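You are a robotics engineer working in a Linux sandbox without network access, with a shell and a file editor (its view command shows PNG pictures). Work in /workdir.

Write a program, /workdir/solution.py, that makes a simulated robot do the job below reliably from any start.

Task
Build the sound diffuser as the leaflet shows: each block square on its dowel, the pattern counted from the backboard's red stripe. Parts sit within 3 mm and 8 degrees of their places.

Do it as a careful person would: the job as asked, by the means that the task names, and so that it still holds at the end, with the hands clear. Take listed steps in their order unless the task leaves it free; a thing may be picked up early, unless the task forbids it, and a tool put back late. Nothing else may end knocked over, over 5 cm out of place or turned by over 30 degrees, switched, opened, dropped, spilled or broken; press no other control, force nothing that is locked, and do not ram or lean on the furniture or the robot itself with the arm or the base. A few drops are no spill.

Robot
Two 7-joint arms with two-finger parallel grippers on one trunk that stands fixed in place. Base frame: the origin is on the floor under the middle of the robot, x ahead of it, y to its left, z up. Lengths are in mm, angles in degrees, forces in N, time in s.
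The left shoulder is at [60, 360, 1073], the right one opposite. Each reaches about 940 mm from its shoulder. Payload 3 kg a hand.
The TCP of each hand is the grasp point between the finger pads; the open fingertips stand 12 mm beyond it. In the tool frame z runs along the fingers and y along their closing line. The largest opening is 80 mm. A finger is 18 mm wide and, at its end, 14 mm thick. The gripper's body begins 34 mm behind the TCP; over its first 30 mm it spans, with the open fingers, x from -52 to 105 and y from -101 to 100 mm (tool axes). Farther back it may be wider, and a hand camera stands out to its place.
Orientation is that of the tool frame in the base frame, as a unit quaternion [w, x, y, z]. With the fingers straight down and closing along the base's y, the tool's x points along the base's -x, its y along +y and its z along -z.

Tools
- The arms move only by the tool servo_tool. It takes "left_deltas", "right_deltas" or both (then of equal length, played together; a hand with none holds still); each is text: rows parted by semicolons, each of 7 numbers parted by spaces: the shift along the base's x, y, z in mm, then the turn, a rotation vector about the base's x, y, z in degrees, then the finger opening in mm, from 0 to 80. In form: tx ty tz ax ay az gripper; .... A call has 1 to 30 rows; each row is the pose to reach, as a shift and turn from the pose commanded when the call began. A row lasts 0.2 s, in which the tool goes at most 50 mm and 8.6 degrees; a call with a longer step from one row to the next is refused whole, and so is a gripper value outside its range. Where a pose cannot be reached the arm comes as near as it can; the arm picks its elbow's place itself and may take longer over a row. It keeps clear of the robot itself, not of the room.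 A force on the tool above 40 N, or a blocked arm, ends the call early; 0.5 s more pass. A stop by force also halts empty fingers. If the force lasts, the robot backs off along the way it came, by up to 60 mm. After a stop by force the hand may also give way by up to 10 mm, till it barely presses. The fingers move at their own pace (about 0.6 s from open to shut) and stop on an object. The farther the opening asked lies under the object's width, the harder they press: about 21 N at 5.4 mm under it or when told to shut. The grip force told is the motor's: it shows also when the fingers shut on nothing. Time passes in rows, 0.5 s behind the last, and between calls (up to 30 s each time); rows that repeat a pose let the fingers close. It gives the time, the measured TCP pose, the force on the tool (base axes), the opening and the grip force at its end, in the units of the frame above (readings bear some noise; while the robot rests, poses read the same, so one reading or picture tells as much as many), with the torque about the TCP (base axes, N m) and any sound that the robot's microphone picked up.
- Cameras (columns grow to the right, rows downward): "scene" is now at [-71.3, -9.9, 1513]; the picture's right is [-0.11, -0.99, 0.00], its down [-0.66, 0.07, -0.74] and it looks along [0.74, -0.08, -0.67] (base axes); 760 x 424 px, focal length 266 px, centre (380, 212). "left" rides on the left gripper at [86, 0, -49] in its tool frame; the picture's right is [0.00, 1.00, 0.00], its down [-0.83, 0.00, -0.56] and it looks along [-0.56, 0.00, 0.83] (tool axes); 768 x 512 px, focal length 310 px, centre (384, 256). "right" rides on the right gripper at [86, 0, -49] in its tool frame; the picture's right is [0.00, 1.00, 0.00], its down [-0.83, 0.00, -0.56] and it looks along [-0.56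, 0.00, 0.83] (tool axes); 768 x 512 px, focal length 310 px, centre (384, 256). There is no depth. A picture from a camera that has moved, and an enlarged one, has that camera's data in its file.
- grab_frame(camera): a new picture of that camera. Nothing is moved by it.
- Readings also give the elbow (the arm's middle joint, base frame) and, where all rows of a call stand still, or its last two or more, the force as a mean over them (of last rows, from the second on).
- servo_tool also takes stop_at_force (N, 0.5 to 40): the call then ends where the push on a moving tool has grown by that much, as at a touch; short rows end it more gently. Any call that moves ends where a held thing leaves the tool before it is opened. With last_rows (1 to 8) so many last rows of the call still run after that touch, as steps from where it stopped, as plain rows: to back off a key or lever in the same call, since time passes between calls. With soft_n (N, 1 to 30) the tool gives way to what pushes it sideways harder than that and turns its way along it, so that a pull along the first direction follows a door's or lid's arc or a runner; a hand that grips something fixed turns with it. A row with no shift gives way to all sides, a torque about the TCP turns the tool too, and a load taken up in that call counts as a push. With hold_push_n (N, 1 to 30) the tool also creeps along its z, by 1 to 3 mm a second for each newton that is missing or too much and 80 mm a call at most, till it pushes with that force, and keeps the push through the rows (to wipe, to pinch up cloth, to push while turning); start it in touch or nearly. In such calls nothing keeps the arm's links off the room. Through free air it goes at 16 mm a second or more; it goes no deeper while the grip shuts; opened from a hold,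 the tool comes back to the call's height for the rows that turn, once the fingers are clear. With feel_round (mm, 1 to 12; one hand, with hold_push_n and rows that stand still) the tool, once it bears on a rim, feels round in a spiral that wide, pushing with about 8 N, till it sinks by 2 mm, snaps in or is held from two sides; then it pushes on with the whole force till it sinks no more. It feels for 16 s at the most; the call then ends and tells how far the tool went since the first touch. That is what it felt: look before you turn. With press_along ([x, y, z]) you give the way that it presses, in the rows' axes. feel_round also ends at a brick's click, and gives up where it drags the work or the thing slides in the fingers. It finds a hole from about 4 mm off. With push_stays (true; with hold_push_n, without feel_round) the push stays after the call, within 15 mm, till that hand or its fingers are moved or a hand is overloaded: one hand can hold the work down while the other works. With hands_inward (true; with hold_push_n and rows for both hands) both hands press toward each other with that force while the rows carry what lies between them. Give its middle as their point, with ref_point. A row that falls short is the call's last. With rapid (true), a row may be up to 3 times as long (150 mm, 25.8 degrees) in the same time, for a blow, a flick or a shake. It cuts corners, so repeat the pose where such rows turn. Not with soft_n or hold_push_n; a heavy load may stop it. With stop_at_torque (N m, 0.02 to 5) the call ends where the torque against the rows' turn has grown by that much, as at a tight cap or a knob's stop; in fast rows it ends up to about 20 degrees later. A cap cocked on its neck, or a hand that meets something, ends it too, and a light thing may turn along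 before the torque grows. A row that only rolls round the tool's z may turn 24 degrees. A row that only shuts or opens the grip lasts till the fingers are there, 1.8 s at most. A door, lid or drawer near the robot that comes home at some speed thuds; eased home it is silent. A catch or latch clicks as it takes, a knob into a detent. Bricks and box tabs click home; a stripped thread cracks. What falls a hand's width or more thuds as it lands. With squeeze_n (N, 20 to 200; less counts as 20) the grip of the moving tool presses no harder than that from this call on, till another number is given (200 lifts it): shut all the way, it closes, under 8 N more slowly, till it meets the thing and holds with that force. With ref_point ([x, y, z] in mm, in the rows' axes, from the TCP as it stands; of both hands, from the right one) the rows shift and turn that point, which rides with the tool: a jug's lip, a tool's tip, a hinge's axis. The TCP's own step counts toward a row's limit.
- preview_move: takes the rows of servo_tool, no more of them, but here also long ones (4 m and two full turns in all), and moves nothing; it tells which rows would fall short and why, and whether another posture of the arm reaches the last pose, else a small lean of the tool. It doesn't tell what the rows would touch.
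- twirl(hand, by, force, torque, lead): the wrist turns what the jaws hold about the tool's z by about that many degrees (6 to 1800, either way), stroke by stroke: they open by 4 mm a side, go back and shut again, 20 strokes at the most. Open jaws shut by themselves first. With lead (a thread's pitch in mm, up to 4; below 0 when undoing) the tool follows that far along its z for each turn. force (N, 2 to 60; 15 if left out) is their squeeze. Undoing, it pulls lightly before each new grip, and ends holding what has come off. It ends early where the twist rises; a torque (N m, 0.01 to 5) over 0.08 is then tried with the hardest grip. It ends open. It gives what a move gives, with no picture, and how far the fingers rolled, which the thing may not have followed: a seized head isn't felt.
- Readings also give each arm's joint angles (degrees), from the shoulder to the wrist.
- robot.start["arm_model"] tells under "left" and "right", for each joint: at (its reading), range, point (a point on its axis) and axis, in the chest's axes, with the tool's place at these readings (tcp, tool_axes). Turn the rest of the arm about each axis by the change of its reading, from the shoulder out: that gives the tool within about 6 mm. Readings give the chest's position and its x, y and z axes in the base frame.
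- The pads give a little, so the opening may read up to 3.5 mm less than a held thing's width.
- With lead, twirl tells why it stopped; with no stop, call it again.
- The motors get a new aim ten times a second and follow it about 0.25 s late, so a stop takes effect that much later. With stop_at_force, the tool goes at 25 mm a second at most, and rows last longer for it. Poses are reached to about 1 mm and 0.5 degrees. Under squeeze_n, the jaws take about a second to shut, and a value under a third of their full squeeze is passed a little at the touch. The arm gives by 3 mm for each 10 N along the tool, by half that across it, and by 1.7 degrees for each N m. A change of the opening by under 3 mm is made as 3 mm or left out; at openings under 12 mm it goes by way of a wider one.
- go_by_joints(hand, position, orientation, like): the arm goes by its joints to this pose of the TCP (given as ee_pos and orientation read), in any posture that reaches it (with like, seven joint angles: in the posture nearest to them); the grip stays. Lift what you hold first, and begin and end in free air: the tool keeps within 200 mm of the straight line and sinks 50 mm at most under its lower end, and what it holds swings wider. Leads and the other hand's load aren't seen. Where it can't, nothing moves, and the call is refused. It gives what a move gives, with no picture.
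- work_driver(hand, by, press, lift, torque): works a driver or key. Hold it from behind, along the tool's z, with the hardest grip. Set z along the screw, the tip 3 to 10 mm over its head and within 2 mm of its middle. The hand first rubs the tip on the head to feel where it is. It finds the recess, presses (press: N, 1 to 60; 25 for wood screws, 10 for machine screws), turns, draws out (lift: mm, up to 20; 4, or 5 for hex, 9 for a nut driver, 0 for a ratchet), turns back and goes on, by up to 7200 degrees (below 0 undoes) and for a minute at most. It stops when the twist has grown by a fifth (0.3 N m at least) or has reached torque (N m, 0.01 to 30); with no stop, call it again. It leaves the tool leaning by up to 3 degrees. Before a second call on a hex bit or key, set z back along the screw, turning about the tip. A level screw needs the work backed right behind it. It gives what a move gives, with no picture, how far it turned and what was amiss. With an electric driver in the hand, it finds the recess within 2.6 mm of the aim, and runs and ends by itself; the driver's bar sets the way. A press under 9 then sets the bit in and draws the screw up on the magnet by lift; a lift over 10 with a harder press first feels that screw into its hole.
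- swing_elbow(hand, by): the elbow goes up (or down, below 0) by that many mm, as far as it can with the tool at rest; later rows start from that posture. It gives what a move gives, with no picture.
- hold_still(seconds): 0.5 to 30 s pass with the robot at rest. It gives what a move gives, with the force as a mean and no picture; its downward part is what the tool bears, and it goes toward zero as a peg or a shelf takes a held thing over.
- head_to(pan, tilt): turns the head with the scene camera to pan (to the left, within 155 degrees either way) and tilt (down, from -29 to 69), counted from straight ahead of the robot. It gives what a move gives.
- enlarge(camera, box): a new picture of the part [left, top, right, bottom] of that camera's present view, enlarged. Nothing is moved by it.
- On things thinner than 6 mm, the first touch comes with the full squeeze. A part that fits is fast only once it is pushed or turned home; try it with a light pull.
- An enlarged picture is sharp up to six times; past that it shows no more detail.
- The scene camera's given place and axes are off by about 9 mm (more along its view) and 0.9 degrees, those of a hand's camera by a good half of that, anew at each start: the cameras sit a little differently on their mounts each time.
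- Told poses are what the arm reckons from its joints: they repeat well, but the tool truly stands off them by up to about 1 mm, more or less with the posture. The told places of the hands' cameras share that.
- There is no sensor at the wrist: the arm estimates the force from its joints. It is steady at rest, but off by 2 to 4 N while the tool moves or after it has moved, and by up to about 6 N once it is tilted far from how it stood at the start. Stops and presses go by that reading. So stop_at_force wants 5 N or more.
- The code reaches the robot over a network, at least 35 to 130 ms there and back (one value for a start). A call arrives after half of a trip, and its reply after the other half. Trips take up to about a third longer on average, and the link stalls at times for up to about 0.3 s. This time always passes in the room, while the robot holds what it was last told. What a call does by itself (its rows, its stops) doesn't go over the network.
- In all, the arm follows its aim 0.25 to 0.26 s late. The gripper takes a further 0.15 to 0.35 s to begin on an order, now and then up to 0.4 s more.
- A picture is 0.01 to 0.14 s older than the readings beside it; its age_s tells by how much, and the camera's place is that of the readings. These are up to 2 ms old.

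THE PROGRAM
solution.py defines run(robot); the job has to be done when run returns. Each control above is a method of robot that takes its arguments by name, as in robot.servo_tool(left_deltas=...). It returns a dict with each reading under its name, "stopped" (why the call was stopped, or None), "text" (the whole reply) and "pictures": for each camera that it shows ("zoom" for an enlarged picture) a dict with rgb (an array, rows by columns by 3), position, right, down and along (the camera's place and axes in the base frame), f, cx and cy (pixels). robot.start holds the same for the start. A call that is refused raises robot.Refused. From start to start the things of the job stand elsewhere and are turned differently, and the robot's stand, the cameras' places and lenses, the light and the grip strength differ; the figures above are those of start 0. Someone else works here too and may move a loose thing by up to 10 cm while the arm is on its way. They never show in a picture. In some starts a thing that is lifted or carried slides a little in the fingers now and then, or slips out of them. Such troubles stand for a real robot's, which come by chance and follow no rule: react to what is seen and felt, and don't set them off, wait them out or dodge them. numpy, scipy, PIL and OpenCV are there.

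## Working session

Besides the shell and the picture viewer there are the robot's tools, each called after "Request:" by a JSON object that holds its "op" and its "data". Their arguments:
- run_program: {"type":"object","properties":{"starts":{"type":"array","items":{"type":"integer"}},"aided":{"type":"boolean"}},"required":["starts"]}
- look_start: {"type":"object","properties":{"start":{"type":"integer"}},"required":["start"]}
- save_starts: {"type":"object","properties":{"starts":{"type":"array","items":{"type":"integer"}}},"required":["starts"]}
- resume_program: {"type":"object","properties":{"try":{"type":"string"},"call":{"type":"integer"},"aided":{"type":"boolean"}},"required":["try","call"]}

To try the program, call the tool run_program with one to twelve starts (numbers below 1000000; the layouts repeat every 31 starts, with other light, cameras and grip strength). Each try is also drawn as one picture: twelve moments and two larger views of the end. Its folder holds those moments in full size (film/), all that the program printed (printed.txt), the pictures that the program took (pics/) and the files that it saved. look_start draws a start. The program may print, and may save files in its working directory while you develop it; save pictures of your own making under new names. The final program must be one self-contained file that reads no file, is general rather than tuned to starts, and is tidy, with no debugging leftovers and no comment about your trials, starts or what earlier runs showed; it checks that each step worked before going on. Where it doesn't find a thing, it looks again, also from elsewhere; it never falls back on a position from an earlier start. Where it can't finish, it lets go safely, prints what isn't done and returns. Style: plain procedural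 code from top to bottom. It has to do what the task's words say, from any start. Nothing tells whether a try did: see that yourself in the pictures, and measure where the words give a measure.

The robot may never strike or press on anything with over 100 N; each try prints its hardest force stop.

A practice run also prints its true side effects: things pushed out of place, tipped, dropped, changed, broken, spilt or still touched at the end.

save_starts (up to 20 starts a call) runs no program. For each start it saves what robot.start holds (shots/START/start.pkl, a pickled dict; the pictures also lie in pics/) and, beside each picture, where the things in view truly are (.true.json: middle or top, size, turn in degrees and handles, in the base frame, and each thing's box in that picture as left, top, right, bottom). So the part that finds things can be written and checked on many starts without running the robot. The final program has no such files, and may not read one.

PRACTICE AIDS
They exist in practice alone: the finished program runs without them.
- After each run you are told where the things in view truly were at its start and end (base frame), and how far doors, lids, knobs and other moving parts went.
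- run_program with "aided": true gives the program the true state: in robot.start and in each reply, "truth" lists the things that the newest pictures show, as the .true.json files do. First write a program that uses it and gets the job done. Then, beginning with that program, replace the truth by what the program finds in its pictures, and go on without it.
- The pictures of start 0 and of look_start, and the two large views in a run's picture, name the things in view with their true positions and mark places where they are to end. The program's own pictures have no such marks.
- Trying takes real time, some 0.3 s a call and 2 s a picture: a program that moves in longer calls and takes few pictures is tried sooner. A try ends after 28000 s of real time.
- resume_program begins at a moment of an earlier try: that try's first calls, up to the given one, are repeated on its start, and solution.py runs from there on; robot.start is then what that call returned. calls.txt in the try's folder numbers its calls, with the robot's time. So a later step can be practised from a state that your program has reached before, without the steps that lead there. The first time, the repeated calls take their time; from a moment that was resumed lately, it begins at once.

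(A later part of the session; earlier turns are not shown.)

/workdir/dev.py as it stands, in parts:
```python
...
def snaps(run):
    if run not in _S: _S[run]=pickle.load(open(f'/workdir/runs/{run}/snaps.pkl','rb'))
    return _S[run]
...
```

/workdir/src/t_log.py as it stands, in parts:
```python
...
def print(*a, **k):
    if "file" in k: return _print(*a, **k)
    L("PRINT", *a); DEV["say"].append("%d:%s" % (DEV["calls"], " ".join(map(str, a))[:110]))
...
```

```bash
cd /workdir; cat src/p8*.py src/p9*.py src/t_log.py; cat dev.py summ.py
```

```text
# ---------------------------------------------------------------- taking and placing

TOUCH = 9.0
RETRY_OFFSETS = ((0, 0), (0, 0), (1.5, 0), (-1.5, 0), (0, 1.5), (0, -1.5), (1.5, 1.5), (-1.5, -1.5), (1.5, -1.5), (-1.5, 1.5))


def move_or_fail(robot, hand, waypoints, **options):
    stopped = glide(robot, hand, waypoints, **options)
    if stopped:
        raise Trouble("the %s arm was stopped: %s" % (hand, stopped))


def travel(robot, hand, goal, floor=0.0):
    """Rise as far as needed to pass over everything and above floor, and go to the goal or to a place straight above it."""
    joints, reached = solve_arm(hand, goal[None])
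    if not reached[0]:
        raise Trouble("the %s arm cannot reach %s" % (hand, goal[:3, 3].round()))
    path = np.linspace(state["joints"][hand], joints[0], 160)
    tools, load = arm_frames(hand, path)[0], state["load"]
    carried = finger_boxes(80) + ([(inverse(load["grip"]), half_size(load["block"]["colour"]))] if load else [])
    points = np.hstack([apply(tools, np.vstack([HAND, skin(carried, 15)])), forearm(hand, path)])
    boxes = fixed_boxes() + [block_box(block) for block in loose_blocks(load and load["block"])]
    lacking = 16 - headroom(height_map(boxes, 25, max(floor, state["table"] + 20)), points)
    cruise = np.where(lacking > 0, tools[:, 2, 3] + lacking, 0).max()
    tools[0], tools[-1] = state["aim"][hand], goal
    tools[:, 2, 3] = np.maximum(tools[:, 2, 3], cruise)
    steps = np.maximum(np.linalg.norm(np.diff(tools[:, :3, 3], axis=0), axis=1) / 32,
                       np.linalg.norm(turn_between(tools[:-1], tools[1:]), axis=1) / 6.8)
    rows = np.flatnonzero(np.diff(np.cumsum(steps).astype(int)))
    move_or_fail(robot, hand, [tools[0], tools[0], *tools[rows + 1], tools[-1]])


def settle(robot, hand, goal):
    """Make a small move, and repeat it until the tool's reading agrees."""
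    for _ in range(3):
        tool = state["tool"][hand]
        miss = np.concatenate([goal[:3, 3] - tool[:3, 3], turn_between(tool, goal)])
        if np.abs(miss[:3]).max() < 0.5 and np.abs(miss[3:]).max() < 0.3:
            return True
        move_or_fail(robot, hand, [nudged(state["aim"][hand], miss)], step=6.0, rest=1)
    return np.linalg.norm(goal[:3, 3] - state["tool"][hand][:3, 3]) < 2


def lower(robot, hand, goal, step=5.0):
    """Line up over the goal and feel the way down to it. Gives how far above it the tool came to rest."""
    above = state["aim"][hand][2, 3] - goal[2, 3]
    if above > 40:
        goal_line = [raised(goal, above), goal]
    else:
        goal_line = [goal]
    stopped = glide(robot, hand, goal_line, step=step, stop_at_force=TOUCH)
    return max(state["tool"][hand][2, 3] - goal[2, 3], 0.0) if stopped else 0.0


def backed_off(tool, by):
    """The tool drawn back upward without shifting along its closing line."""
    way = UP - tool[2, 1] * tool[:3, 1]
    return nudged(tool, (*(by * way / np.linalg.norm(way)), 0, 0, 0))


def is_holding(hand):
    return WIDTH - 5 < state["gap"][hand] < WIDTH + 16


def check_block(robot, hand, block):
    """Look at a loose block from close by and correct its frame."""
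    views, others = [grab(robot, hand)], [other for other in state["blocks"] if other is not block]
    f = refined(views, block["frame"], block["colour"], others)
    if evidence(views, f, block["colour"], others) < 0.3 or np.linalg.norm(f[:3, 3] - block["frame"][:3, 3]) > 10:
        raise Trouble("the %s block is not where it was" % NAME[block["colour"]])
    block["frame"] = f
    find_hole(views, block)
    if block["frame"] is not f:
        raise Trouble("the %s block has its hole at the other end" % NAME[block["colour"]])


def take(robot, move):
    hand, block = move["hand"], move["block"]

    def grasp():
        return nudged(block["frame"], (0, 0, 0, 0, 0, move["skew"])) @ move["grip"]

    state["opening"][hand] = pick_opening(move["skew"])
    travel(robot, hand, backed_off(grasp(), 70))
    for above in (36, 0):
        check_block(robot, hand, block)
        settle(robot, hand, backed_off(grasp(), 36)) if not above else None
        if lower(robot, hand, backed_off(grasp(), above)) > 3:
            raise Trouble("the hand touched something on its way to the %s block" % NAME[block["colour"]])
    set_opening(robot, hand, 0.0)
    if not is_holding(hand):
        raise Trouble("the fingers missed the %s block" % NAME[block["colour"]])
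    unturned = state["gap"][hand] > WIDTH + 2
    state["load"] = {"hand": hand, "block": block, "grip": inverse(block["frame"]) @ state["tool"][hand] if unturned else move["grip"]}
    move_or_fail(robot, hand, [backed_off(state["aim"][hand], 30)], step=10.0)


def check_load(robot):
    """Look how the block sits in the fingers. Gives the view and the block's box."""
    load = state["load"]
    hand, colour = load["hand"], load["block"]["colour"]
    view = grab(robot, hand)
    if not is_holding(hand):
        raise Trouble("the %s block slipped out of the fingers" % NAME[colour])
    shape, tool, expected = block_shape(colour), view["tool"], view["tool"] @ inverse(load["grip"])
    fits = []
    for spread in (None, (6, 0.5, 6, 1, 8, 1), (9, 2, 9, 10, 15, 10)):
        start = expected if spread is None else search(partial(match, [view], shape, count=5), expected, spread, (6, 5, 4, 3, 2, 1.5), tool, 300)
        fits.append(fit([view], start, shape, (4, 1, 4, 0.7, 4, 0.7), (3, 2, 1.2, 1), axes=tool))
        if fits[-1][1] > 0.6:
            break
    f, share = max(fits, key=lambda pair: pair[1])
    if share < 0.3:
        raise Trouble("it is unclear how the %s block sits in the fingers" % NAME[colour])
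    load["grip"] = inverse(f) @ tool
    return view, (f, half_size(colour))


def let_go(robot, opening):
    load = state["load"]
    hand = load["hand"]
    load["block"]["frame"] = levelled(state["tool"][hand] @ inverse(load["grip"]))[0]
    load["block"]["judged"] = state["load"] = None
    set_opening(robot, hand, opening)
    move_or_fail(robot, hand, [backed_off(state["aim"][hand], 25)], step=8.0)
    move_or_fail(robot, hand, [raised(state["aim"][hand], 30)], step=15.0)


def set_down(robot, goal):
    """Set the held block down at a free spot. Gives whether the spot was free."""
    load = state["load"]
    hand = load["hand"]
    travel(robot, hand, raised(goal @ load["grip"], 30))
    check_load(robot)
    if lower(robot, hand, raised(goal @ load["grip"], 14)) > 3:
        return False
    if not lower(robot, hand, raised(goal @ load["grip"], -12), step=3.0):
        return False
    let_go(robot, max(state["gap"][hand] + 10, 56.0))
    return True


def set_aside(robot):
    """Set the held block down wherever its present grip allows."""
    load = state["load"]
    block, fixed, loose = load["block"], *surroundings(load["block"])
    everything = tuple(map(np.maximum, fixed, loose))
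    options = []
    for lying in (False, True):
        for spot in free_spots(block, max(HEIGHT[block["colour"]] / 2, 31) if lying else 31)[:10]:
            poses = (resting_poses(spot, block["colour"], lying)[:, None] @ SIDES).reshape(-1, 4, 4)
            costs = tool_costs(load["hand"], poses @ load["grip"], 58.0, everything, everything) + 20 * (poses[:, 2, 2] < 0.5)
            options.append((costs.min() + len(options), poses[costs.argmin()]))
    for cost, pose in sorted(options, key=lambda option: option[0])[:4]:
        if np.isfinite(cost) and set_down(robot, pose):
            return
    raise Trouble("there is no free spot for the %s block" % NAME[block["colour"]])


def check_board(view, screens):
    """Correct the board's frame by a view from close by."""
    board, share = fit_board([view], state["board"], (2, 2, 1, 0.1, 0.1, 0.7), screens + [block_box(b) for b in loose_blocks(state["load"] and state["load"]["block"])])
    if share < 0.3:
        raise Trouble("the board is not where it was")
    set_board(frame(board[:3, 3], UP * heading_of(board[:3, 0])))


def note_seating(views, block, dowel, f):
    """Fit a block that should sit on the dowel. It counts as placed if it sits there squarely."""
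    others = [other for other in state["blocks"] if other is not block]
    block["frame"] = refined(views, f, block["colour"], others)
    off = inverse(state["board"] @ seat(dowel, block["colour"])) @ block["frame"]
    turn = heading_of(off[:3, 0])
    square = np.hypot(*off[:2, 3]) < 3 and abs(off[2, 3]) < 6 and off[2, 2] > 0.997 and abs((turn + 45) % 90 - 45) < 4
    block["dowel"] = dowel if square and evidence(views, block["frame"], block["colour"], others) > 0.2 else None
    block["seat"] = seat(dowel, block["colour"]) @ frame(turn=UP * turn)
    set_board(state["board"])


def set_on_dowel(robot, move):
    hand, block, dowel, load = move["hand"], move["block"], move["dowel"], state["load"]
    within = inverse(state["board"]) @ move["goal"]
    beside = [HEIGHT[b["colour"]] for b in placed_blocks() if np.abs(np.subtract(b["dowel"], dowel)).max() == 1]
    hover = max([DOWEL_HEIGHT, *beside]) + 9

    def aim(offset=(0, 0)):
        view, held = check_load(robot)
        check_board(view, [held])
        tool = state["board"] @ frame((*offset, 0)) @ within @ load["grip"]
        if hand_room(hand_maps(fixed_boxes(), 0.0), tool[None], WIDTH)[0] < -2:
            raise Trouble("the %s block has slid too far in the fingers" % NAME[block["colour"]])
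        return tool

    travel(robot, hand, raised(move["put"], hover + 10))
    if lower(robot, hand, raised(aim(), hover)) > 3:
        raise Trouble("the hand touched something over the board")
    for offset in RETRY_OFFSETS:
        tool = aim(offset)
        settle(robot, hand, raised(tool, hover))
        short = lower(robot, hand, raised(tool, DOWEL_HEIGHT + 4))
        if short < 2 and settle(robot, hand, raised(tool, DOWEL_HEIGHT + 4)) and lower(robot, hand, raised(tool, -4), step=3.0) < 9:
            break
        move_or_fail(robot, hand, [raised(tool, hover)], step=12.0)
    else:
        raise Trouble("the %s block does not go onto its dowel" % NAME[block["colour"]])
    let_go(robot, RELEASE_OPENING)
    note_seating([grab(robot, hand)], block, dowel, state["board"] @ within)
    if not block["dowel"]:
        raise Trouble("the %s block does not sit squarely" % NAME[block["colour"]])


def carry_out(robot, move):
    for hand in SIDE:
        if hand != move["hand"]:
            park(robot, hand)
    take(robot, move)
    if move["dowel"]:
        set_on_dowel(robot, move)
    elif not set_down(robot, move["goal"]):
        raise Trouble("the spot for the %s block was not free" % NAME[move["block"]["colour"]])

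# ---------------------------------------------------------------- looking the table over

def park(robot, hand):
    """Take an empty hand to the side, out of the other arm's way and out of the scene camera's sight."""
    goal = tool_frame((450, SIDE[hand] * 520, 1150), SIDE[hand] * 120, 0)
    if np.linalg.norm(state["tool"][hand][:3, 3] - goal[:3, 3]) > 20:
        travel(robot, hand, goal, state["table"] + 135)
        state["opening"][hand] = 80.0


def scene_views(robot, middle):
    """Enlarged views of the table's three thirds and of the leaflet."""
    whole = grab(robot, "scene")
    parts = [((520, 1000), band, (0, 120)) for band in ((-640, -150), (-250, 250), (150, 640))] + [((940, 1170), (-380, 380), (0, 290))]
    return [enlarged(robot, whole, np.array(list(itertools.product(*part))) + (0, middle, state["table"])) for part in parts]


def hand_views(robot, hand, shift):
    """Views from the hand's side of the table and of the board, all shifted by so much."""
    side, (x, y), views = SIDE[hand], state["board"][:2, 3], []
    state["opening"][hand] = 80.0
    for place, heading, lean in (((640, y + side * 430, 330), 180, 0), ((640, y + side * 110, 300), 180, 0),
                                 ((x - 30, y + side * 50, 190), side * 90, 0), ((x - 10, y, 175), -side * 10, 34),
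                                 ((820, y + side * 330, 280), 0, 34)):
        goals = np.array([tool_frame(np.add(place, (shift[0] - back, side * shift[1], state["table"])), heading, lean)
                          for back in range(0, 200, 20)])
        travel(robot, hand, goals[np.isfinite(reach_costs(hand, goals)[0]).argmax()], state["table"] + 135)
        views.append(grab(robot, hand))
    park(robot, hand)
    return views


def survey(robot, shift):
    """Find the board, the leaflet, the blocks and the free spots anew."""
    for hand in sorted(SIDE, key=lambda hand: state["tool"][hand][2, 3]):
        park(robot, hand)
    note(robot.head_to(pan=shift[1] / 8, tilt=42))
    views = scene_views(robot, 0.0 if state["board"] is None else state["board"][1, 3])
    if state["board"] is None:
        state["board"] = spot_board(views[:3])
        if state["board"] is None:
            raise Trouble("the board is not in sight")
    state["leaflet"] = spot_leaflet(views[3:])[0]
    for hand in SIDE:
        views += hand_views(robot, hand, shift)
    if not state["calibrated"]:
        board = calibrate([views[1]] + views[4:], state["board"])
        if board is None:
            state["board"] = None
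            raise Trouble("the views of the board do not agree")
        state.update(calibrated=True, board=board, table=board[2, 3] - BOARD_THICK)
    table_views = views[:3] + views[4:]
    board, share = fit_board(table_views, state["board"], (3, 3, 0.5, 0.01, 0.01, 1), [])
    if share < 0.5:
        rough = spot_board(table_views)
        board, share = (None, 0.0) if rough is None else fit_board(table_views, rough, (5, 5, 3, 0.01, 0.01, 2), [])
    if share < 0.3:
        raise Trouble("the board is not in sight")
    set_board(board)
    for block in placed_blocks():
        note_seating(table_views, block, block["dowel"], block["frame"])
    for block in loose_blocks():
        block["frame"] = refined(table_views, block["frame"], block["colour"], [b for b in state["blocks"] if b is not block])
    known = [block for block in state["blocks"] if block["dowel"] or
             evidence(table_views, block["frame"], block["colour"], [b for b in state["blocks"] if b is not block]) > 0.6]
    state["blocks"] = find_blocks(table_views, known)
    for block in loose_blocks():
        find_hole(table_views, block)
    state["spots"] = flat_spots(table_views)
    leaflet_views = uncovered(views[3:], state["blocks"])
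    state["leaflet"], agreement = spot_leaflet(leaflet_views)
    if state["pattern"] is None and agreement > 0.5:
        state["pattern"] = read_pattern(leaflet_views, state["leaflet"])
    if state["pattern"] is None:
        raise Trouble("the leaflet cannot be read")


# ---------------------------------------------------------------- the job

def begin(start):
    state.clear()
    state.update(tool={}, joints={}, gap={}, opening=dict.fromkeys(SIDE, 80.0), chest=np.array(start["chest position"], float),
                 arms={hand: {key: np.array(value, float) for key, value in start["arm_model"][hand].items()} for hand in SIDE},
                 cast={}, mount={camera: np.eye(4) for camera in ("scene", *SIDE)}, calibrated=False,
                 table=740.0, board=None, leaflet=None, pattern=None, blocks=[], load=None,
                 grips={colour: make_grips(colour) for colour in STEPS})
    note(start)
    state["aim"] = dict(state["tool"])
    state["tool_from_camera"] = {hand: inverse(told_frame(start["pictures"][hand])) @ state["tool"][hand] for hand in SIDE}


def build(robot):
    """Work through the leaflet's steps in their order."""
    for colour in STEPS:
        for _ in range(24):
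            if all(state["pattern"][dowel] != colour for dowel in free_dowels()):
                break
            move = early_move() or next_move(colour)
            if move is None:
                raise Trouble("no %s block can be brought to its dowel" % NAME[colour])
            carry_out(robot, move)
        else:
            raise Trouble("the %s blocks take too many moves" % NAME[colour])


def free_hands(robot):
    """After trouble: set down what is still held, and lift the hands clear."""
    load = state["load"]
    try:
        if load and is_holding(load["hand"]):
            glide(robot, load["hand"], [raised(state["aim"][load["hand"]], 20)], step=10.0)
            set_aside(robot)
    except Trouble as trouble:
        print("Trouble:", trouble)
    if state["load"] and is_holding(load["hand"]):
        lower(robot, load["hand"], raised(state["aim"][load["hand"]], state["table"] - state["aim"][load["hand"]][2, 3]))
    state["load"] = None
    for hand in SIDE:
        if state["opening"][hand] == 0:
            set_opening(robot, hand, max(state["gap"][hand] + 7, RELEASE_OPENING))
        if state["aim"][hand][2, 3] < state["table"] + 160:
            glide(robot, hand, [raised(state["aim"][hand], 30)], step=10.0)


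def run(robot):
    begin(robot.start)
    shifts = itertools.cycle(((0, 0), (-50, 60), (30, -50), (-90, 130)))
    fruitless = most = 0
    while fruitless < 7:
        try:
            survey(robot, next(shifts))
            if not free_dowels():
                print("The diffuser is built.")
                return
            build(robot)
        except Trouble as trouble:
            print("Trouble:", trouble)
            free_hands(robot)
        fruitless = 0 if len(placed_blocks()) > most else fruitless + 1
        most = max(most, len(placed_blocks()))
    print("Not done: these dowels (row from the stripe, column) have no block:", free_dowels())


# ======== development tail (not part of the final program)
import pickle, time, copy, traceback
np.set_printoptions(precision=1, suppress=True, linewidth=200)
DEV = {"log": open("log.txt", "w", buffering=1), "n": 0, "truth": None, "snaps": {}, "clock": 0.0, "calls": 0, "say": []}
def L(*a): print("%4d %6.1f" % (DEV["calls"], DEV["clock"]), *a, file=DEV["log"])
_print = print
def print(*a, **k):
    if "file" in k: return _print(*a, **k)
    L("PRINT", *a); DEV["say"].append("%d:%s" % (DEV["calls"], " ".join(map(str, a))[:110]))
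def snap(): return copy.deepcopy({k: v for k, v in state.items() if k not in ("grips", "spots")})
class Spy:
    def __init__(s, r): s.r = r; s.start = r.start
    def __getattr__(s, name):
        def call(**k):
            rep = getattr(s.r, name)(**k); DEV["calls"] += 1; DEV["clock"] = rep.get("clock", DEV["clock"])
            if name in ("grab_frame", "enlarge"):
                DEV["n"] += 1; T = rep.get("truth"); DEV["truth"] = T["things"] if isinstance(T, dict) else T
                pic = list(rep["pictures"].values())[0]
                DEV["snaps"][DEV["n"]] = dict(state=snap(), truth=DEV["truth"], cam=k["camera"], call=DEV["calls"], pic={a: b for a, b in pic.items() if a != "rgb"})
            if rep.get("stopped"): L("   stop:", rep["stopped"][:150])
            if "sound" in rep.get("text", "").lower() or "thud" in rep.get("text", ""): L("   text:", [l for l in rep["text"].split("\n") if "sound" in l.lower() or "thud" in l])
            return rep
        return call
def near_truth(f, name):
    T = [t for t in DEV["truth"] or [] if t["name"].startswith(name)]
    if not T: return ""
    t = min(T, key=lambda t: np.linalg.norm(f[:3, 3] - t["centre"]))
    return "err %s dyaw %.1f tilt %s" % (f[:3, 3] - t["centre"], (heading_of(f[:3, 0]) - t["yaw"] + 45) % 90 - 45, t["tilt"])
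def wrap(name, after):
    fn = globals()[name]
    def w(*a, **k):
        t = time.time(); out = fn(*a, **k); after(out, time.time() - t, *a, **k); return out
    globals()[name] = w
def lean_of(f): return int(np.degrees(np.arccos(min(1, -f[2, 2]))))
def _move(m, t, *a):
    if m: L("MOVE", NAME[m["block"]["colour"]], m["hand"], m["block"]["frame"][:3, 3].round(), "->", m["dowel"] or m["goal"][:3, 3].round(), "lean", lean_of(m["take"]), lean_of(m["put"]), "skew", m["skew"], "cost %.0f  %.0fs" % (m["cost"], t), "grip", m["grip"][:3, 3], "gz %.1f" % m["goal"][2, 2])
wrap("next_move", _move); wrap("early_move", _move)
def _ev(out, t, views, f, colour, others):
    if len(views) == 1: L("  pic", DEV["n"], "evidence %.2f" % out, near_truth(f, NAME[colour]))
wrap("evidence", _ev)
def _fit(out, t, views, start, shape, spread, *a, **k):
    if k.get("axes") is not None: L("  pic", DEV["n"], "held %.2f" % out[1], "shift", (out[0][:3, 3] - start[:3, 3]) @ k["axes"][:3, :3], "turn", turn_between(start, out[0]) @ k["axes"][:3, :3], near_truth(out[0], NAME[shape[0][2]]))
wrap("fit", _fit)
wrap("fit_board", lambda out, t, views, start, *a: L("  pic", DEV["n"], "board %.2f" % out[1], "shift", out[0][:3, 3] - start[:3, 3], "turn %.2f" % turn_between(start, out[0])[2]))
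wrap("lower", lambda out, t, robot, hand, goal, **k: L("  lower %.1f" % out, state["tool"][hand][:3, 3] - goal[:3, 3], turn_between(goal, state["tool"][hand])))
def _travel(out, t, robot, hand, goal, *a):
    dq = state["joints"][hand] - solve_arm(hand, state["tool"][hand][None])[0][0]; d = state["tool"][hand][:3, 3] - goal[:3, 3]
    if not a or np.abs(d[:2]).max() > 2: L("  travel", hand, d, "dq", dq.round().astype(int))
wrap("travel", _travel)
wrap("take", lambda out, t, robot, m: L("  gap", state["gap"][m["hand"]]))
def _seat(out, t, views, block, dowel, f):
    off = inverse(state["board"] @ seat(dowel, block["colour"])) @ block["seat"] if 0 else None
    if len(views) == 1 or not block["dowel"]: L("  seated", dowel, bool(block["dowel"]), "turn %.1f" % ((heading_of(block["seat"][:3, 0]) + 45) % 90 - 45), "off", block["frame"][:3, 3] - f[:3, 3])
wrap("note_seating", _seat)
wrap("survey", lambda out, t, *a: L("SURVEY %.0fs" % t, "pic", DEV["n"], len(state["blocks"]), "blocks, placed", len(placed_blocks()), "board", state["board"][:3, 3], "%.1f" % heading_of(state["board"][:3, 0]), "leaflet", state["leaflet"][:3, 3].round(), "".join(map(str, state["pattern"].values()))))
_run = run
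def run(robot):
    t = time.time()
    try: _run(Spy(robot))
    except Exception: L(traceback.format_exc()); DEV["say"].append(traceback.format_exc()[-600:])
    DEV["snaps"][0] = dict(state=snap()); pickle.dump(DEV["snaps"], open("snaps.pkl", "wb"))
    _print("%.0fs sim, %.0fs real, %d placed;" % (DEV["clock"], time.time() - t, len(placed_blocks())), " | ".join(DEV["say"])[-900:])
import pickle,time,sys,glob,os
for p in sorted(glob.glob('/workdir/src/p[0-9]*.py')): exec(compile(open(p).read(),p,'exec'))
np.set_printoptions(precision=2,suppress=True,linewidth=170)
def init(st):
    state.clear()
    state.update(tool={}, joints={}, gap={}, opening={h: 80.0 for h in SIDE}, chest=np.array(st["chest position"], float),
                 arms={h: {k: np.array(v, float) for k, v in m.items()} for h, m in st["arm_model"].items()},cast={},mount={c:np.eye(4) for c in ['scene',*SIDE]},tool_from_camera={})
    note(st)
    for h in SIDE:
        p=st['pictures'][h]; t=np.eye(4); t[:3]=np.column_stack([p['right'],p['down'],p['along'],p['position']]); state['tool_from_camera'][h]=inverse(t)@state['tool'][h]
PAL=np.array([[110,110,110],[30,50,110],[120,210,240],[220,110,30],[0,120,255],[60,0,255],[60,160,60],[0,0,0]],np.uint8)
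def draw(view,items,im=None):
    if im is None: im=np.clip(255*(view['sharp'][...,::-1]/255)**.7,0,255).astype(np.uint8).copy()
    for f,half,col in items:
        w,e,b,n,s,d=outline(view,f[None],half,40)
        for p in s[d>5][::2]:
            if abs(p).max()<3000: cv2.circle(im,(int(p[0]*8),int(p[1]*8)),4,col,-1,cv2.LINE_AA,3)
    return im
def sheet(ims,cols,name='/workdir/pics/a.png',size=(768,512)):
    ims=[cv2.resize(i,size,interpolation=cv2.INTER_AREA) if i.shape[1::-1]!=size else i for i in ims]
    while len(ims)%cols: ims.append(ims[0]*0)
    cv2.imwrite(name,np.vstack([np.hstack(ims[i:i+cols]) for i in range(0,len(ims),cols)]))
def compare(blocks,T,verbose=True):
    worst=0
    for t in T:
        if 'block' not in t['name']: continue
        c=[b for b in blocks if NAME[b['colour']]==t['name'].split()[0]]
        if not c: print('MISSING',t['name'],t['centre']); continue
        b=min(c,key=lambda b:np.linalg.norm(b['frame'][:3,3]-t['centre'])); d=b['frame'][:3,3]-t['centre']
        tilt=np.degrees(np.arccos(abs(b['frame'][2,2]))); dy=(heading_of(b['frame'][:3,0])-t['yaw']+45)%90-45 if t['tilt']<30 else 0
        bad=np.abs(d).max()>3 or abs(tilt-t['tilt'])>3 or abs(dy)>3
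        worst=max(worst,np.abs(d).max())
        if verbose or bad: print('BAD' if bad else '   ',t['name'][:5],t['centre'],d.round(1),'tilt',round(tilt,1),t['tilt'],'dyaw',round(dy,1))
    return worst
import json,copy
_S={}
def snaps(run):
    if run not in _S: _S[run]=pickle.load(open(f'/workdir/runs/{run}/snaps.pkl','rb'))
    return _S[run]
_G={}
def load(run,n,restore=True):
    """restore state at picture n and give the view + truth"""
    s=snaps(run)[n]
    if restore:
        if not _G: _G.update({c:make_grips(c) for c in STEPS})
        state.clear(); state.update(copy.deepcopy(s['state'])); state['grips']=_G
    else: state['gap']=dict(s['state']['gap'])
    fn=[x for x in sorted(glob.glob(f'/workdir/runs/{run}/pics/*.png'),key=lambda x:int(os.path.basename(x).split('_')[0])) if not os.path.basename(x).startswith('000_')][n-1:]
    pic=dict(s['pic'],rgb=cv2.imread(fn[0])[...,::-1])
    return make_view(s['cam'],pic),s['truth']
def bright(view,g=0.6):
    im=view['sharp'][...,::-1]/np.percentile(view['sharp'],97)
    return np.clip(255*np.clip(im,0,1)**g,0,255).astype(np.uint8).copy()
def dots(im,found,col=(0,255,0)):
    for p in found[3]: cv2.circle(im,(int(p[0]*8),int(p[1]*8)),12,col,-1,cv2.LINE_AA,3)
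    return im
import sys,re
for run in sys.argv[1:]:
    print('==',run); cur=''
    for l in open(f'runs/{run}/log.txt'):
        w=l.split()
        if len(w)<3: continue
        if w[2]=='MOVE':
            if cur: print(cur)
            m=re.search(r'MOVE (\w+) (\w)\w+ \[\s*(-?\d+)\.\s+(-?\d+)\..*?-> (.*?) lean (\d+) (\d+) skew (\S+)',l); cur='%s %s %s (%s,%s)>%s %s/%s%s:'%(w[0],m[1][:3],m[2],m[3],m[4],re.sub(r'[ .]+',' ',m[5]),m[6],m[7],'' if m[8]=='0' else ' sk'+m[8])
        elif w[2]=='lower' and float(w[3])>0.5: cur+=' L'+w[3]
        elif w[2]=='PRINT': cur+=' !'+l.split('PRINT')[1].strip().replace('Trouble: ','')[:70]
        elif w[2]=='SURVEY': cur+=' [survey %s/%s]'%(w[6],w[9])
        elif w[2]=='seated': cur+=' ok' if 'True' in l else ' UNSEATED'+w[3]+w[4]
        elif w[2]=='pic' and w[4]=='held' and 'shift' in l:
            v=[float(x) for x in re.findall(r'-?\d+\.\d*',l.split('shift')[1].split('err')[0])]
            if max(map(abs,v[:3]))>2.5 or max(map(abs,v[3:6]))>3.5 or float(w[5])<0.6: cur+=' h%s(%s %.0f,%.0f,%.0f°)'%(w[3],w[5],v[0],v[2],v[4])
        elif w[2]=='pic' and w[4] in('evidence','board') and float(w[5])<0.45: cur+=' %s%s(%s)'%(w[4][0],w[3],w[5])
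    print(cur)
```

```bash
cd /workdir; ls runs | tail -12; python summ.py 010_start12 010_start0 | cut -c1-260 | head -70
```

```text
006_start25
007_start3
008_start1
009_start12
009_start25
009_start3
010_start0
010_start12
010_start26
011_start26
012_start26
013_start26
== 010_start12
 [survey 16/0]
30 med r (859,-425)>[ 628 -532 784 ] 32/37 sk-24: h18(0.82 -6,5,-4°) L6.9
47 low r (592,138)>(3, 3) 30/29: ok
69 low l (573,-278)>(2, 0) 23/15: h27(0.57 0,0,0°) h27(0.59 -1,0,-1°) h27(0.46 -1,1,-6°) ok
99 sho l (700,296)>[644 588 772 ] 7/7: h31(0.57 -0,-0,0°) h31(0.57 -1,1,1°) h31(0.55 0,0,-0°) L8.1
114 low l (695,218)>(1, 1) 7/7: ok
134 sho r (647,-243)>[ 644 -676 772 ] 7/7: L7.0
152 low r (703,-363)>(0, 2) 7/7: ok
178 sho l (627,296)>(3, 1) 37/37: L14.3 L15.6 L16.1 L16.2 L15.7 ok
235 sho r (732,-498)>(2, 2) 30/29: L16.6 L16.6 ok
275 sho r (644,-676)>(1, 3) 7/7: ok
303 sho l (644,588)>(0, 0) 0/0: h69(0.33 0,-0,0°) h69(0.33 4,-3,-3°) h69(0.25 1,-0,-4°) h70(0.47 -0,0,-0°) h70(0.45 2,-2,-4°) h70(0.51 2,-1,-5°) L4.1 ok
324 med r (628,-533)>(3, 2) 37/37: L17.3 L6.0 ok
358 med l (801,405)>(2, 1) 15/15: L12.4 L15.6 L14.8 L12.3 L37.6 ok
409 med l (778,291)>(1, 0) 0/0: ok
426 med r (781,-261)>(0, 3) 7/7: ok
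449 tal l (730,510)>(3, 0) 22/22: e98(0.36) ok
471 tal r (685,-134)>(2, 3) 22/22: ok
493 tal r (785,-330)>(1, 2) 14/15: h110(0.50 0,-1,0°) L13.6 h112(0.39 3,-4,-8°) L11.1 L9.9 L10.8 L13.0 h116(0.76 -4,4,1°) L9.8 L58.7 L10.2 L59.7 L9.6 !the tall block does not go onto its dowel L3.9 [survey 16/14]
602 tal r (627,-56)>(1, 2) 15/14: h140(0.47 -0,-1,1°) L13.7 h142(0.40 4,-5,-9°) L9.7 L12.5 h144(0.45 1,1,-2°) h144(0.83 -3,1,4°) L8.9 L8.8 L8.7 L8.6 L8.9 L8.7 L9.0 !the tall block does not go onto its dowel L3.5 [survey 16/14]
718 tal r (624,-52)>(1, 2) 15/14: h170(0.51 1,-0,1°) h171(0.44 4,-4,-6°) L11.3 L14.1 h173(0.64 -3,2,-0°) L11.0 h174(0.56 0,-0,-0°) L10.7 L10.2 L11.2 L13.2 L11.0 L11.0 L10.6 !the tall block does not go onto its dowel L5.0 UNSEATED(3,1) [survey 15/13] !no short 
== 010_start0
 [survey 16/0]
30 low l (723,413)>[612 -10 757 ] 0/0: h18(0.57 0,-1,0°) h18(0.57 7,-5,1°) h18(0.66 3,-2,0°) L7.0
46 low r (613,-10)>(3, 3) 29/29: ok
72 sho l (704,299)>[644 422 770 ] 7/7: h26(0.57 0,-0,-1°) h26(0.57 4,-3,-2°) h26(0.59 1,-0,-2°) L8.1
91 low l (704,221)>(2, 0) 14/15: h30(0.49 -0,-0,0°) h30(0.56 2,-2,3°) h30(0.40 -2,-0,-1°) L11.0 L10.2 h32(0.52 0,-2,-3°) h32(0.54 7,-5,0°) h32(0.49 4,-4,-3°) L10.7 h33(0.54 -0,-0,-1°) h33(0.64 -3,2,-3°) L15.2 h34(0.47 2,-1,0°) L8.6 UNSEATED(2,0) !the low block
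170 low l (780,39)>(2, 0) 10/14: ok
193 tal r (672,-466)>[ 612 -506 795 ] 0/0: L7.3
209 low r (752,-437)>(1, 1) 7/7: h62(0.59 0,-0,0°) h62(0.59 1,-0,-1°) ok
229 tal r (780,-341)>[ 644 -714 795 ] 0/0: h66(0.59 0,-0,1°) h66(0.46 1,0,-2°) h66(0.42 0,1,0°) L7.3
246 low r (702,-340)>(0, 2) 0/0: ok
267 sho r (581,-89)>(3, 1) 37/37: L3.6 ok
288 sho r (703,-262)>(2, 2) 15/15: h79(0.50 -0,-0,1°) h79(0.49 3,-2,-0°) h79(0.54 1,-1,0°) h80(0.48 0,-1,-2°) h80(0.49 -1,-0,-0°) h80(0.48 0,-1,-2°) ok
314 sho r (734,137)>(1, 3) 30/30: L16.4 L15.7 ok
349 sho l (643,423)>(0, 0) 0/0: h91(0.59 -0,-0,0°) h92(0.59 0,-0,0°) L7.9 e93(0.10) UNSEATED(0,0) !the short block does not sit squarely [survey 16/7]
405 sho l (696,86)>[612 -42 764 ] 7/14: e110(0.38) h111(0.58 0,-0,-0°) h111(0.45 1,-1,-0°) h111(0.58 -1,0,3°) L7.5
423 sho r (613,-43)>(0, 0) 45/44: h114(0.57 2,0,0°) h114(0.50 -0,-1,-5°) h114(0.53 -1,-1,-6°) h115(0.57 0,0,0°) h115(0.50 -0,-1,-5°) h115(0.55 -1,-1,-6°) e116(0.28) ok
447 med r (596,138)>(3, 2) 30/29: ok
468 med r (781,-262)>(2, 1) 15/15: h124(0.56 0,-0,1°) L36.7 L36.8 L37.2 L8.1 ok
502 med l (792,314)>(1, 0) 0/0: h132(0.54 0,-1,-0°) L19.2 L21.6 L20.6 L17.7 h138(0.59 0,-0,0°) h138(0.54 1,-1,-1°) h138(0.54 0,0,0°) L20.2 L21.0 L21.3 L20.6 L18.8 !the medium block does not go onto its dowel h144(0.50 0,-1,-0°) h144(0.53 -1,1,-1°) h144(0.59 -1
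645 med r (796,-3)>(2, 1) 15/14: h164(0.56 -0,-0,0°) h164(0.59 -1,-0,2°) h165(0.53 -0,0,1°) h165(0.51 3,-2,1°) L12.3 h166(0.78 0,1,4°) L12.5 L36.2 h168(0.46 1,0,2°) L12.1 L12.0 L12.3 L12.7 L13.7 L13.0 L13.3 !the medium block does not go onto its dowel h175(0.7
744 med r (600,-50)>(2, 1) 14/14: h193(0.56 0,-1,1°) h194(0.54 0,-1,-1°) h194(0.59 2,-2,2°) h194(0.43 3,-4,-1°) L13.0 L14.4 h196(0.58 4,-6,-11°) L36.1 h197(0.59 1,-1,-0°) h197(0.55 1,0,2°) L12.5 L11.9 L12.2 L35.9 L12.7 L36.6 h203(0.56 0,-0,-0°) L12.2 !the medi
856 med r (627,-140)>(2, 1) 14/14: h222(0.56 0,-1,1°) h223(0.49 4,-6,-9°) L12.4 L12.2 L35.6 L12.5 L12.1 L13.3 h229(0.43 -0,-0,3°) h229(0.53 3,-2,-2°) h229(0.55 2,-2,-0°) L38.1 h230(0.56 -0,-0,2°) h230(0.59 2,-2,0°) L5.8 ok
914 med l (659,154)>(1, 0) 13/0: h234(0.47 0,-1,0°) L12.9 b238(0.42) L16.7 h239(0.59 1,-1,-0°) b239(0.41) !the medium block has slid too far in the fingers h240(0.42 0,-1,0°) h243(0.65 2,-3,0°) !there is no free spot for the medium block L51.2 b258(0.41) [surv
1015 med l (576,-2)>(1, 0) 45/44: L4.8 ok
1039 med r (944,-289)>(0, 3) 45/45: L4.0 ok
1062 tal l (782,221)>(3, 0) 22/22: ok
1081 tal r (643,-716)>(2, 3) 7/7: !the right arm was stopped: stopped in row 4 (right hand): the held thi [survey 16/13]
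1121 tal r (610,-507)>(2, 3) 7/7: h293(0.56 -0,-1,1°) h293(0.71 -3,0,3°) L36.0 L36.1 L35.5 L35.5 L35.3 L35.7 L19.8 h301(0.50 1,3,-0°) L29.3 L30.6 L30.8 !the tall block does not go onto its dowel L1.5 [survey 16/13]
1229 tal r (589,-34)>(2, 3) 7/7: h323(0.57 0,-0,1°) h323(0.73 -3,0,3°) L35.3 L35.7 h326(0.44 3,-3,-4°) L35.5 L35.9 L35.5 L36.2 h330(0.58 0,-0,-1°) L21.4 h331(0.54 1,3,1°) h331(0.78 -3,1,4°) L33.4 L33.3 L34.0 !the tall block does not go onto its dowel L3.8 [sur
1340 tal r (608,-114)>(2, 3) 7/7: h354(0.57 -0,-0,1°) h354(0.71 -3,1,3°) L35.7 L35.8 L35.6 L35.5 h359(0.59 -0,0,1°) h359(0.67 -3,0,4°) L20.7 h360(0.10 1,-0,-1°) L32.0 L31.8 L31.5 L31.9 L31.8 !the tall block does not go onto its dowel L2.5 [survey 16/13]
1461 tal r (618,-189)>(2, 3) 7/7: h386(0.59 0,-1,1°) h386(0.62 -3,0,5°) h387(0.57 0,-1,-0°) L35.7 L35.8 L35.0 L35.6 L22.7 h392(0.38 5,3,-8°) h392(0.81 -3,1,4°) L33.8 L34.3 L33.9 L34.0 L34.3 !the tall block does not go onto its dowel h398(0.68 3,-3,-5°) L4.1 UN
```

```bash
cd /workdir; awk '$1>=178 && $1<=358' runs/010_start12/log.txt | cut -c1-190 | grep -v travel | head -150
```

```text
 178  355.8   pic 44 evidence 0.67 err [-0.4  2.2 -1.1] dyaw -0.8 tilt 0
 178  355.8   seated (0, 2) True turn -0.8 off [ 0.  0. -0.]
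 178  355.8 MOVE short left [627. 296. 778.] -> (3, 1) lean 37 37 skew 0 cost 14  1s grip [ 0.  -0.  13.5] gz 1.0
 182  368.4   pic 45 evidence 0.81 err [ 0.6 -0.6 -0. ] dyaw 0.3 tilt 0
 183  370.9   lower 0.0 [-0.4 -0.8  0.2] [ 0.2  0.1 -0.4]
 184  370.9   pic 46 evidence 0.81 err [ 0.5 -0.7  0.3] dyaw 0.2 tilt 0
 188  376.5   lower 0.0 [ 0.3  0.2 -0.4] [ 0.2  0.1 -0.3]
 190  379.3   gap 43.9
 193  385.1   pic 47 held 0.64 shift [-0.5  0.4 -0.5] turn [ 0.1 -0.   0.1] err [-0.5 -0.4 -0.1] dyaw 0.2 tilt 0
 193  385.1   pic 47 board 0.86 shift [ 0.6  0.7 -1. ] turn -0.26
 194  389.5   lower 0.0 [ 0.2  0.3 -0. ] [ 0.2  0.2 -0.2]
 195  389.5   pic 48 held 0.70 shift [-0.2 -0.1  0.2] turn [-0.1  0.  -0.1] err [-0.7 -0.1 -1. ] dyaw -0.2 tilt 0
 195  389.5   pic 48 board 0.84 shift [ 0.  -0.6  0. ] turn 0.07
 197  392.6   lower 0.0 [-0.1  0.2  0.3] [ 0.   0.3 -0.1]
 198  394.4    stop: stopped in row 6 (left hand): the force on the tool changed by as much as was asked; the commanded pose now lies on the row's line, as far along as th
 198  394.4   lower 14.3 [-0.7 -0.9 14.3] [ 0.1  0.2 -0.2]
 200  395.6   pic 49 held 0.68 shift [-0.1 -0.  -0.1] turn [-0.  -0.4 -0. ] err [-0.6  0.3 -0.4] dyaw 0.3 tilt 0
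 200  395.6   pic 49 board 0.86 shift [-0.   0.1 -0.2] turn -0.09
 202  398.6   lower 0.0 [0.3 0.  0.9] [-0.1  0.1 -0.1]
 204  401.4    stop: stopped in row 6 (left hand): the force on the tool changed by as much as was asked; the commanded pose now lies on the row's line, as far along as th
 204  401.4   lower 15.6 [-0.3 -0.1 15.6] [-0.1 -0.3 -0.1]
 206  402.6   pic 50 held 0.72 shift [-0.2  0.  -0.2] turn [ 0.  -0.9  0.1] err [-1.1 -0.3 -0.9] dyaw 0.2 tilt 1
 206  402.6   pic 50 board 0.85 shift [-0.3 -0.3  0.2] turn 0.03
 208  405.6   lower 0.0 [ 0.1  0.4 -0. ] [-0.   0.  -0.1]
 209  407.3    stop: stopped in row 6 (left hand): the force on the tool changed by as much as was asked; the commanded pose now lies on the row's line, as far along as th
 209  407.3   lower 16.1 [-0.1  0.4 16.1] [-0.   0.  -0.1]
 211  408.6   pic 51 held 0.72 shift [-0.2 -0.   0.1] turn [-0.  -0.1  0. ] err [-0.5  0.3 -1.1] dyaw 0.1 tilt 0
 211  408.6   pic 51 board 0.86 shift [ 0.2  0.2 -0.2] turn 0.00
 214  412.5   lower 0.0 [-0.4 -0.1  0.1] [-0.1 -0.1  0.2]
 215  414.4    stop: stopped in row 6 (left hand): the force on the tool changed by as much as was asked; the commanded pose now lies on the row's line, as far along as th
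 215  414.4   lower 16.2 [-0.2 -1.  16.2] [-0.2 -0.1  0.3]
 217  415.6   pic 52 held 0.72 shift [-0. -0.  0.] turn [-0. -0. -0.] err [-1.   0.2 -0.4] dyaw -0.4 tilt 0
 217  415.6   pic 52 board 0.86 shift [-0.  -0.2  0.2] turn 0.11
 221  420.6   lower 0.0 [-0.2 -0.5  0.3] [0.2 0.1 0.2]
 225  425.5    stop: stopped in row 6 (left hand): the force on the tool changed by as much as was asked; the commanded pose now lies on the row's line, as far along as th
 225  425.5   lower 15.7 [-0.9 -1.5 15.7] [0.2 0.1 0.2]
 227  426.7   pic 53 held 0.70 shift [-0.1 -0.  -0.3] turn [ 0.  -0.9 -0.1] err [-0.5  0.2 -0.5] dyaw -0.1 tilt 1
 227  426.7   pic 53 board 0.82 shift [-0.1  0.2 -0. ] turn -0.08
 229  429.6   lower 0.0 [-0.2 -0.9  0.2] [-0.3 -0.1 -0.1]
 231  432.9   lower 0.0 [ 0.2 -0.2  3.7] [-0.1 -0.2 -0.2]
 235  437.6   pic 54 evidence 0.77 err [-0.7 -0.6 -0.1] dyaw -0.2 tilt 0
 235  437.6   seated (3, 1) True turn 0.0 off [ 0. -0. -0.]
 235  437.6 MOVE short right [ 732. -498.  767.] -> (2, 2) lean 30 29 skew 0 cost 8  1s grip [ 0.   0.  13.5] gz 1.0
 239  451.1   pic 55 evidence 0.86 err [-0.3  1.7 -1. ] dyaw 0.4 tilt 0
 240  453.6   lower 0.0 [-0.7 -0.5 -0.5] [0.1 0.2 0.5]
 241  453.6   pic 56 evidence 0.86 err [-0.3  1.4 -0.4] dyaw 0.5 tilt 0
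 245  459.2   lower 0.0 [-0.7 -0.3  0.4] [ 0.   0.2 -0.2]
 247  462.2   gap 43.9
 250  468.7   pic 57 held 0.65 shift [-0.1  0.2  0.3] turn [ 0.1 -0.  -0. ] err [-2.1  1.  -1. ] dyaw -0.3 tilt 1
 250  468.7   pic 57 board 0.95 shift [-1.   1.5 -1.4] turn 0.35
 251  472.1   lower 0.0 [0.4 0.4 0.3] [-0.  -0.1 -0.1]
 252  472.1   pic 58 held 0.68 shift [ 0.1 -0.1 -0.1] turn [ 0. -0.  0.] err [-1.4  0.9 -1.2] dyaw 0.2 tilt 0
 252  472.1   pic 58 board 0.96 shift [ 0.  -0.7  0.3] turn 0.07
 255  477.3   lower 0.0 [-0.   0.6 -0.4] [-0.  -0.  -0.1]
 259  482.1    stop: stopped in row 6 (right hand): the force on the tool changed by as much as was asked; the commanded pose now lies on the row's line, as far along as t
 259  482.1   lower 16.6 [ 0.7 -0.1 16.6] [ 0.2 -0.3 -0.1]
 261  483.7   pic 59 held 0.68 shift [ 0.   0.  -0.1] turn [-0.1  0.  -0. ] err [-2.   0.9 -0.9] dyaw 0.5 tilt 1
 261  483.7   pic 59 board 0.95 shift [ 0.3  0.8 -0. ] turn -0.07
 265  489.9   lower 0.0 [-0.   0.1  0. ] [-0.3 -0.   0.2]
 266  491.8    stop: stopped in row 6 (right hand): the force on the tool changed by as much as was asked; the commanded pose now lies on the row's line, as far along as t
 266  491.8   lower 16.6 [ 0.4 -0.9 16.6] [-0.1 -0.3 -0. ]
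 268  494.1   pic 60 held 0.70 shift [-0.  -0.1  0. ] turn [0.1 0.  0. ] err [-1.8  1.  -1.1] dyaw 0.3 tilt 0
 268  494.1   pic 60 board 0.95 shift [-0.4 -0.4 -0.1] turn 0.10
 270  498.2   lower 0.0 [-0.3 -0.3 -0.2] [0.1 0.1 0. ]
 271  500.5   lower 0.0 [0.5 0.1 5. ] [0.1 0.1 0. ]
 275  505.2   pic 61 evidence 0.73 err [-1.2  0.9 -0.8] dyaw 0.4 tilt 0
 275  505.2   seated (2, 2) True turn 0.2 off [0. 0. 0.]
 275  505.2 MOVE short right [ 644. -676.  767.] -> (1, 3) lean 7 7 skew 0 cost 1  1s grip [-0.   0.  13.5] gz 1.0
 278  512.8   pic 62 evidence 0.86 err [ 0.4  0.7 -1. ] dyaw 0.1 tilt 0
 279  517.2   lower 0.0 [0.1 0.3 0.2] [-0.3 -0.1 -0.2]
 280  517.2   pic 63 evidence 0.86 err [0.6 0.5 0. ] dyaw -0.1 tilt 0
 284  522.7   lower 0.0 [-0.3  0.2  0.1] [-0.2 -0.   0. ]
 286  526.3   gap 43.9
 289  533.5   pic 64 held 0.63 shift [ 0.5  0.3 -0.5] turn [-0.4  0.3  0.3] err [-0.7  1.   0.1] dyaw 0.1 tilt 1
 289  533.5   pic 64 board 0.86 shift [ 0.8 -0.3  1.2] turn -0.19
 290  537.6   lower 0.0 [ 0.  -0.1 -0.5] [ 0.2 -0.1  0.1]
 291  537.6   pic 65 held 0.60 shift [ 0.1  0.  -0. ] turn [-0.2 -0.1  0.1] err [-0.8  0.9 -0.3] dyaw 0.1 tilt 1
 291  537.6   pic 65 board 0.86 shift [ 0.5  0.2 -0.1] turn 0.23
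 295  543.8   lower 0.0 [ 0.7 -0.1  0.2] [-0.2 -0.1 -0.3]
 299  549.0   lower 0.0 [0.3 0.  4.5] [ 0.   0.1 -0.2]
 303  553.5   pic 66 evidence 0.73 err [ 0.1  1.  -0.2] dyaw 0.4 tilt 0
 303  553.5   seated (1, 3) True turn 0.1 off [ 0. -0.  0.]
 303  553.5 MOVE short left [644. 588. 768.] -> (0, 0) lean 0 0 skew 0 cost 0  1s grip [-0.  -0.  13.5] gz 1.0
 307  564.5   pic 67 evidence 0.86 err [0.5 0.5 0.1] dyaw -0.1 tilt 0
 308  567.1   lower 0.0 [0.1 0.1 0.4] [-0.2  0.   0.2]
 309  567.1   pic 68 evidence 0.83 err [0.5 0.7 0.8] dyaw 0.3 tilt 0
 310  569.7   lower 0.0 [ 0.4 -0.2  0.5] [ 0.4  0.1 -0.1]
 312  572.8   gap 43.9
 314  577.7   pic 69 held 0.33 shift [ 0.4  0.4 -0. ] turn [ 0.1  0.4 -0.1] err [ 0.7 -0.6  1.1] dyaw -0.1 tilt 0
 314  577.7   pic 69 held 0.33 shift [ 3.8  0.2 -2.9] turn [ 0.2 -2.8 -0. ] err [ 0.7 -0.6  1.1] dyaw 0.1 tilt 0
 314  577.7   pic 69 held 0.25 shift [ 1.1 -1.1 -0.5] turn [ 0.2 -4.1 -0.4] err [ 0.4 -2.   0.9] dyaw -4.1 tilt 0
 314  577.7   pic 69 board 0.89 shift [ 0.3 -1.1  1.1] turn -0.42
 315  582.0   lower 0.0 [-0.3 -0.1  0.3] [-0.1  0.2  0. ]
 316  582.0   pic 70 held 0.47 shift [-0. -0.  0.] turn [-0.1 -0.1  0. ] err [ 0.1 -0.3  0.2] dyaw -0.2 tilt 1
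 316  582.0   pic 70 held 0.45 shift [ 1.6 -0.1 -2.1] turn [-0.2 -4.5 -0.2] err [ 0.1 -0.3  0.2] dyaw -0.5 tilt 1
 316  582.0   pic 70 held 0.51 shift [ 1.5 -0.2 -1.3] turn [ 0.4 -4.9 -1.1] err [-0.1 -0.3  0.3] dyaw -1.5 tilt 1
 316  582.0   pic 70 board 0.86 shift [ 0.2 -0.1 -0. ] turn -0.02
 319  586.1   lower 0.0 [ 0.2  0.1 -0.2] [-0.2  0.2  0.1]
 320  588.4    stop: stopped in row 8 (left hand): the force on the tool changed by as much as was asked; the commanded pose now lies on the row's line, as far along as th
 320  588.4   lower 4.1 [ 0.4 -1.4  4.1] [ 0.   0.1 -0.1]
 324  592.7   pic 71 evidence 0.70 err [ 0.1 -0.7  0.7] dyaw -0.2 tilt 0
 324  592.7   seated (0, 0) True turn 1.0 off [ 0. -0. -0.]
 324  592.7 MOVE medium right [ 628. -533.  779.] -> (3, 2) lean 37 37 skew 0 cost 27  2s grip [ 0. 13. 33.] gz 1.0
 328  603.8   pic 72 evidence 0.80 err [ 0.1  1.4 -0.8] dyaw -0.1 tilt 0
 329  606.2   lower 0.0 [ 0.  -0.2  0.2] [ 0.3 -0.1 -0.1]
 330  606.2   pic 73 evidence 0.75 err [ 0.2  1.3 -0.8] dyaw 0.0 tilt 0
 333  610.8   lower 0.0 [ 0.2  0.3 -0.2] [-0.2 -0.1 -0.2]
 335  613.8   gap 43.9
 338  619.7   pic 74 held 0.85 shift [2.1 0.2 0.2] turn [ 0.1 -0.2 -0.1] err [-1.7  1.7 -0.6] dyaw -0.1 tilt 0
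 338  619.7   pic 74 board 0.90 shift [-1.9  1.4 -1.6] turn 0.24
 339  623.4   lower 0.0 [-0.   0.2  0.6] [0.  0.2 0.2]
 340  623.4   pic 75 held 0.85 shift [-0.1  0.1  0. ] turn [-0.2 -0.  -0. ] err [-1.3  2.  -0.4] dyaw 0.2 tilt 0
 340  623.4   pic 75 board 0.95 shift [-0.1  0.2 -0.6] turn 0.16
 344  629.6   lower 0.0 [ 0.5 -0.1  0.5] [-0.1  0.1 -0.1]
 346  632.4    stop: stopped in row 6 (right hand): the force on the tool changed by as much as was asked; the commanded pose now lies on the row's line, as far along as t
 346  632.4   lower 17.3 [ 0.8 -0.4 17.3] [-0.3 -0.3 -0.2]
 348  634.0   pic 76 held 0.85 shift [ 0.  -0.  -0.1] turn [-0. -0.  0.] err [-1.   1.  -0.4] dyaw -0.5 tilt 0
 348  634.0   pic 76 board 0.93 shift [-0.2  0.1 -0.2] turn -0.04
 350  638.2   lower 0.0 [-0.6 -0.1 -0.2] [0.  0.2 0.2]
 354  643.8    stop: stopped in row 8 (right hand): the force on the tool changed by as much as was asked; the commanded pose now lies on the row's line, as far along as t
 354  643.8   lower 6.0 [ 0.7 -1.   6. ] [-0.3  0.2  0. ]
 358  647.9   pic 77 evidence 0.86 err [-1.8  1.2 -1.4] dyaw 0.5 tilt 0
 358  647.9   seated (3, 2) True turn 0.3 off [0. 0. 0.]
 358  647.9 MOVE medium left [801. 405. 781.] -> (2, 1) lean 15 15 skew 0 cost 7  1s grip [ 0. -0. 33.] gz 1.0
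```

```bash
cd /workdir; export OMP_NUM_THREADS=1 OPENBLAS_NUM_THREADS=1; cat > t_rel.py <<'E'
from dev import *
S=snaps('010_start12')
print(S[48]['truth'][:3])
for t in S[48]['truth']: print(t['name'],t['centre'],t['yaw'],t['tilt'])
E
python t_rel.py; sed -n 1,60p runs/010_start12/printed.txt | cut -c1-300; ls runs/010_start12
```

```text
[{'name': 'dowel backboard', 'centre': [790.0, 23.0, 756.0], 'size': [200.0, 220.0, 32.0], 'yaw': -85.0, 'tilt': 0, 'foot_top_z': [740.0, 772.0]}, {'name': 'low block', 'centre': [875.0, -37.0, 773.0], 'size': [44.0, 44.0, 30.0], 'yaw': -175.0, 'tilt': 0, 'foot_top_z': [758.0, 788.0]}, {'name': 'low block', 'centre': [775.0, 45.0, 773.0], 'size': [44.0, 44.0, 30.0], 'yaw': -175.0, 'tilt': 0, 'foot_top_z': [758.0, 788.0]}]
dowel backboard [790.0, 23.0, 756.0] -85.0 0
low block [875.0, -37.0, 773.0] -175.0 0
low block [775.0, 45.0, 773.0] -175.0 0
low block [817.0, 94.0, 773.0] -175.0 0
low block [734.0, -5.0, 773.0] 95.0 0
short block [868.0, 55.0, 825.0] 5.0 0
short block [644.0, 587.0, 767.0] -105.0 0
short block [733.0, -498.0, 767.0] 140.0 0
short block [644.0, -676.0, 767.0] 120.0 0
medium block [778.0, 290.0, 789.0] -90.0 0
medium block [801.0, 404.0, 780.0] 105.0 0
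medium block [782.0, -261.0, 789.0] -86.0 0
medium block [628.0, -533.0, 780.0] 75.0 0
tall block [774.0, 212.0, 801.0] -94.0 0
tall block [730.0, 509.0, 792.0] 116.0 0
tall block [786.0, -330.0, 801.0] 63.0 0
1808s sim, 2203s real, 13 placed; 559:Trouble: the tall block does not go onto its dowel | 675:Trouble: the tall block does not go onto its dowel | 786:Trouble: the tall block does not go onto its dowel | 827:Trouble: no short block can be brought to its dowel | 857:Trouble: no short block can be br
calls.txt
film
film.png
log.txt
pics
printed.txt
snaps.pkl
solution.py
```

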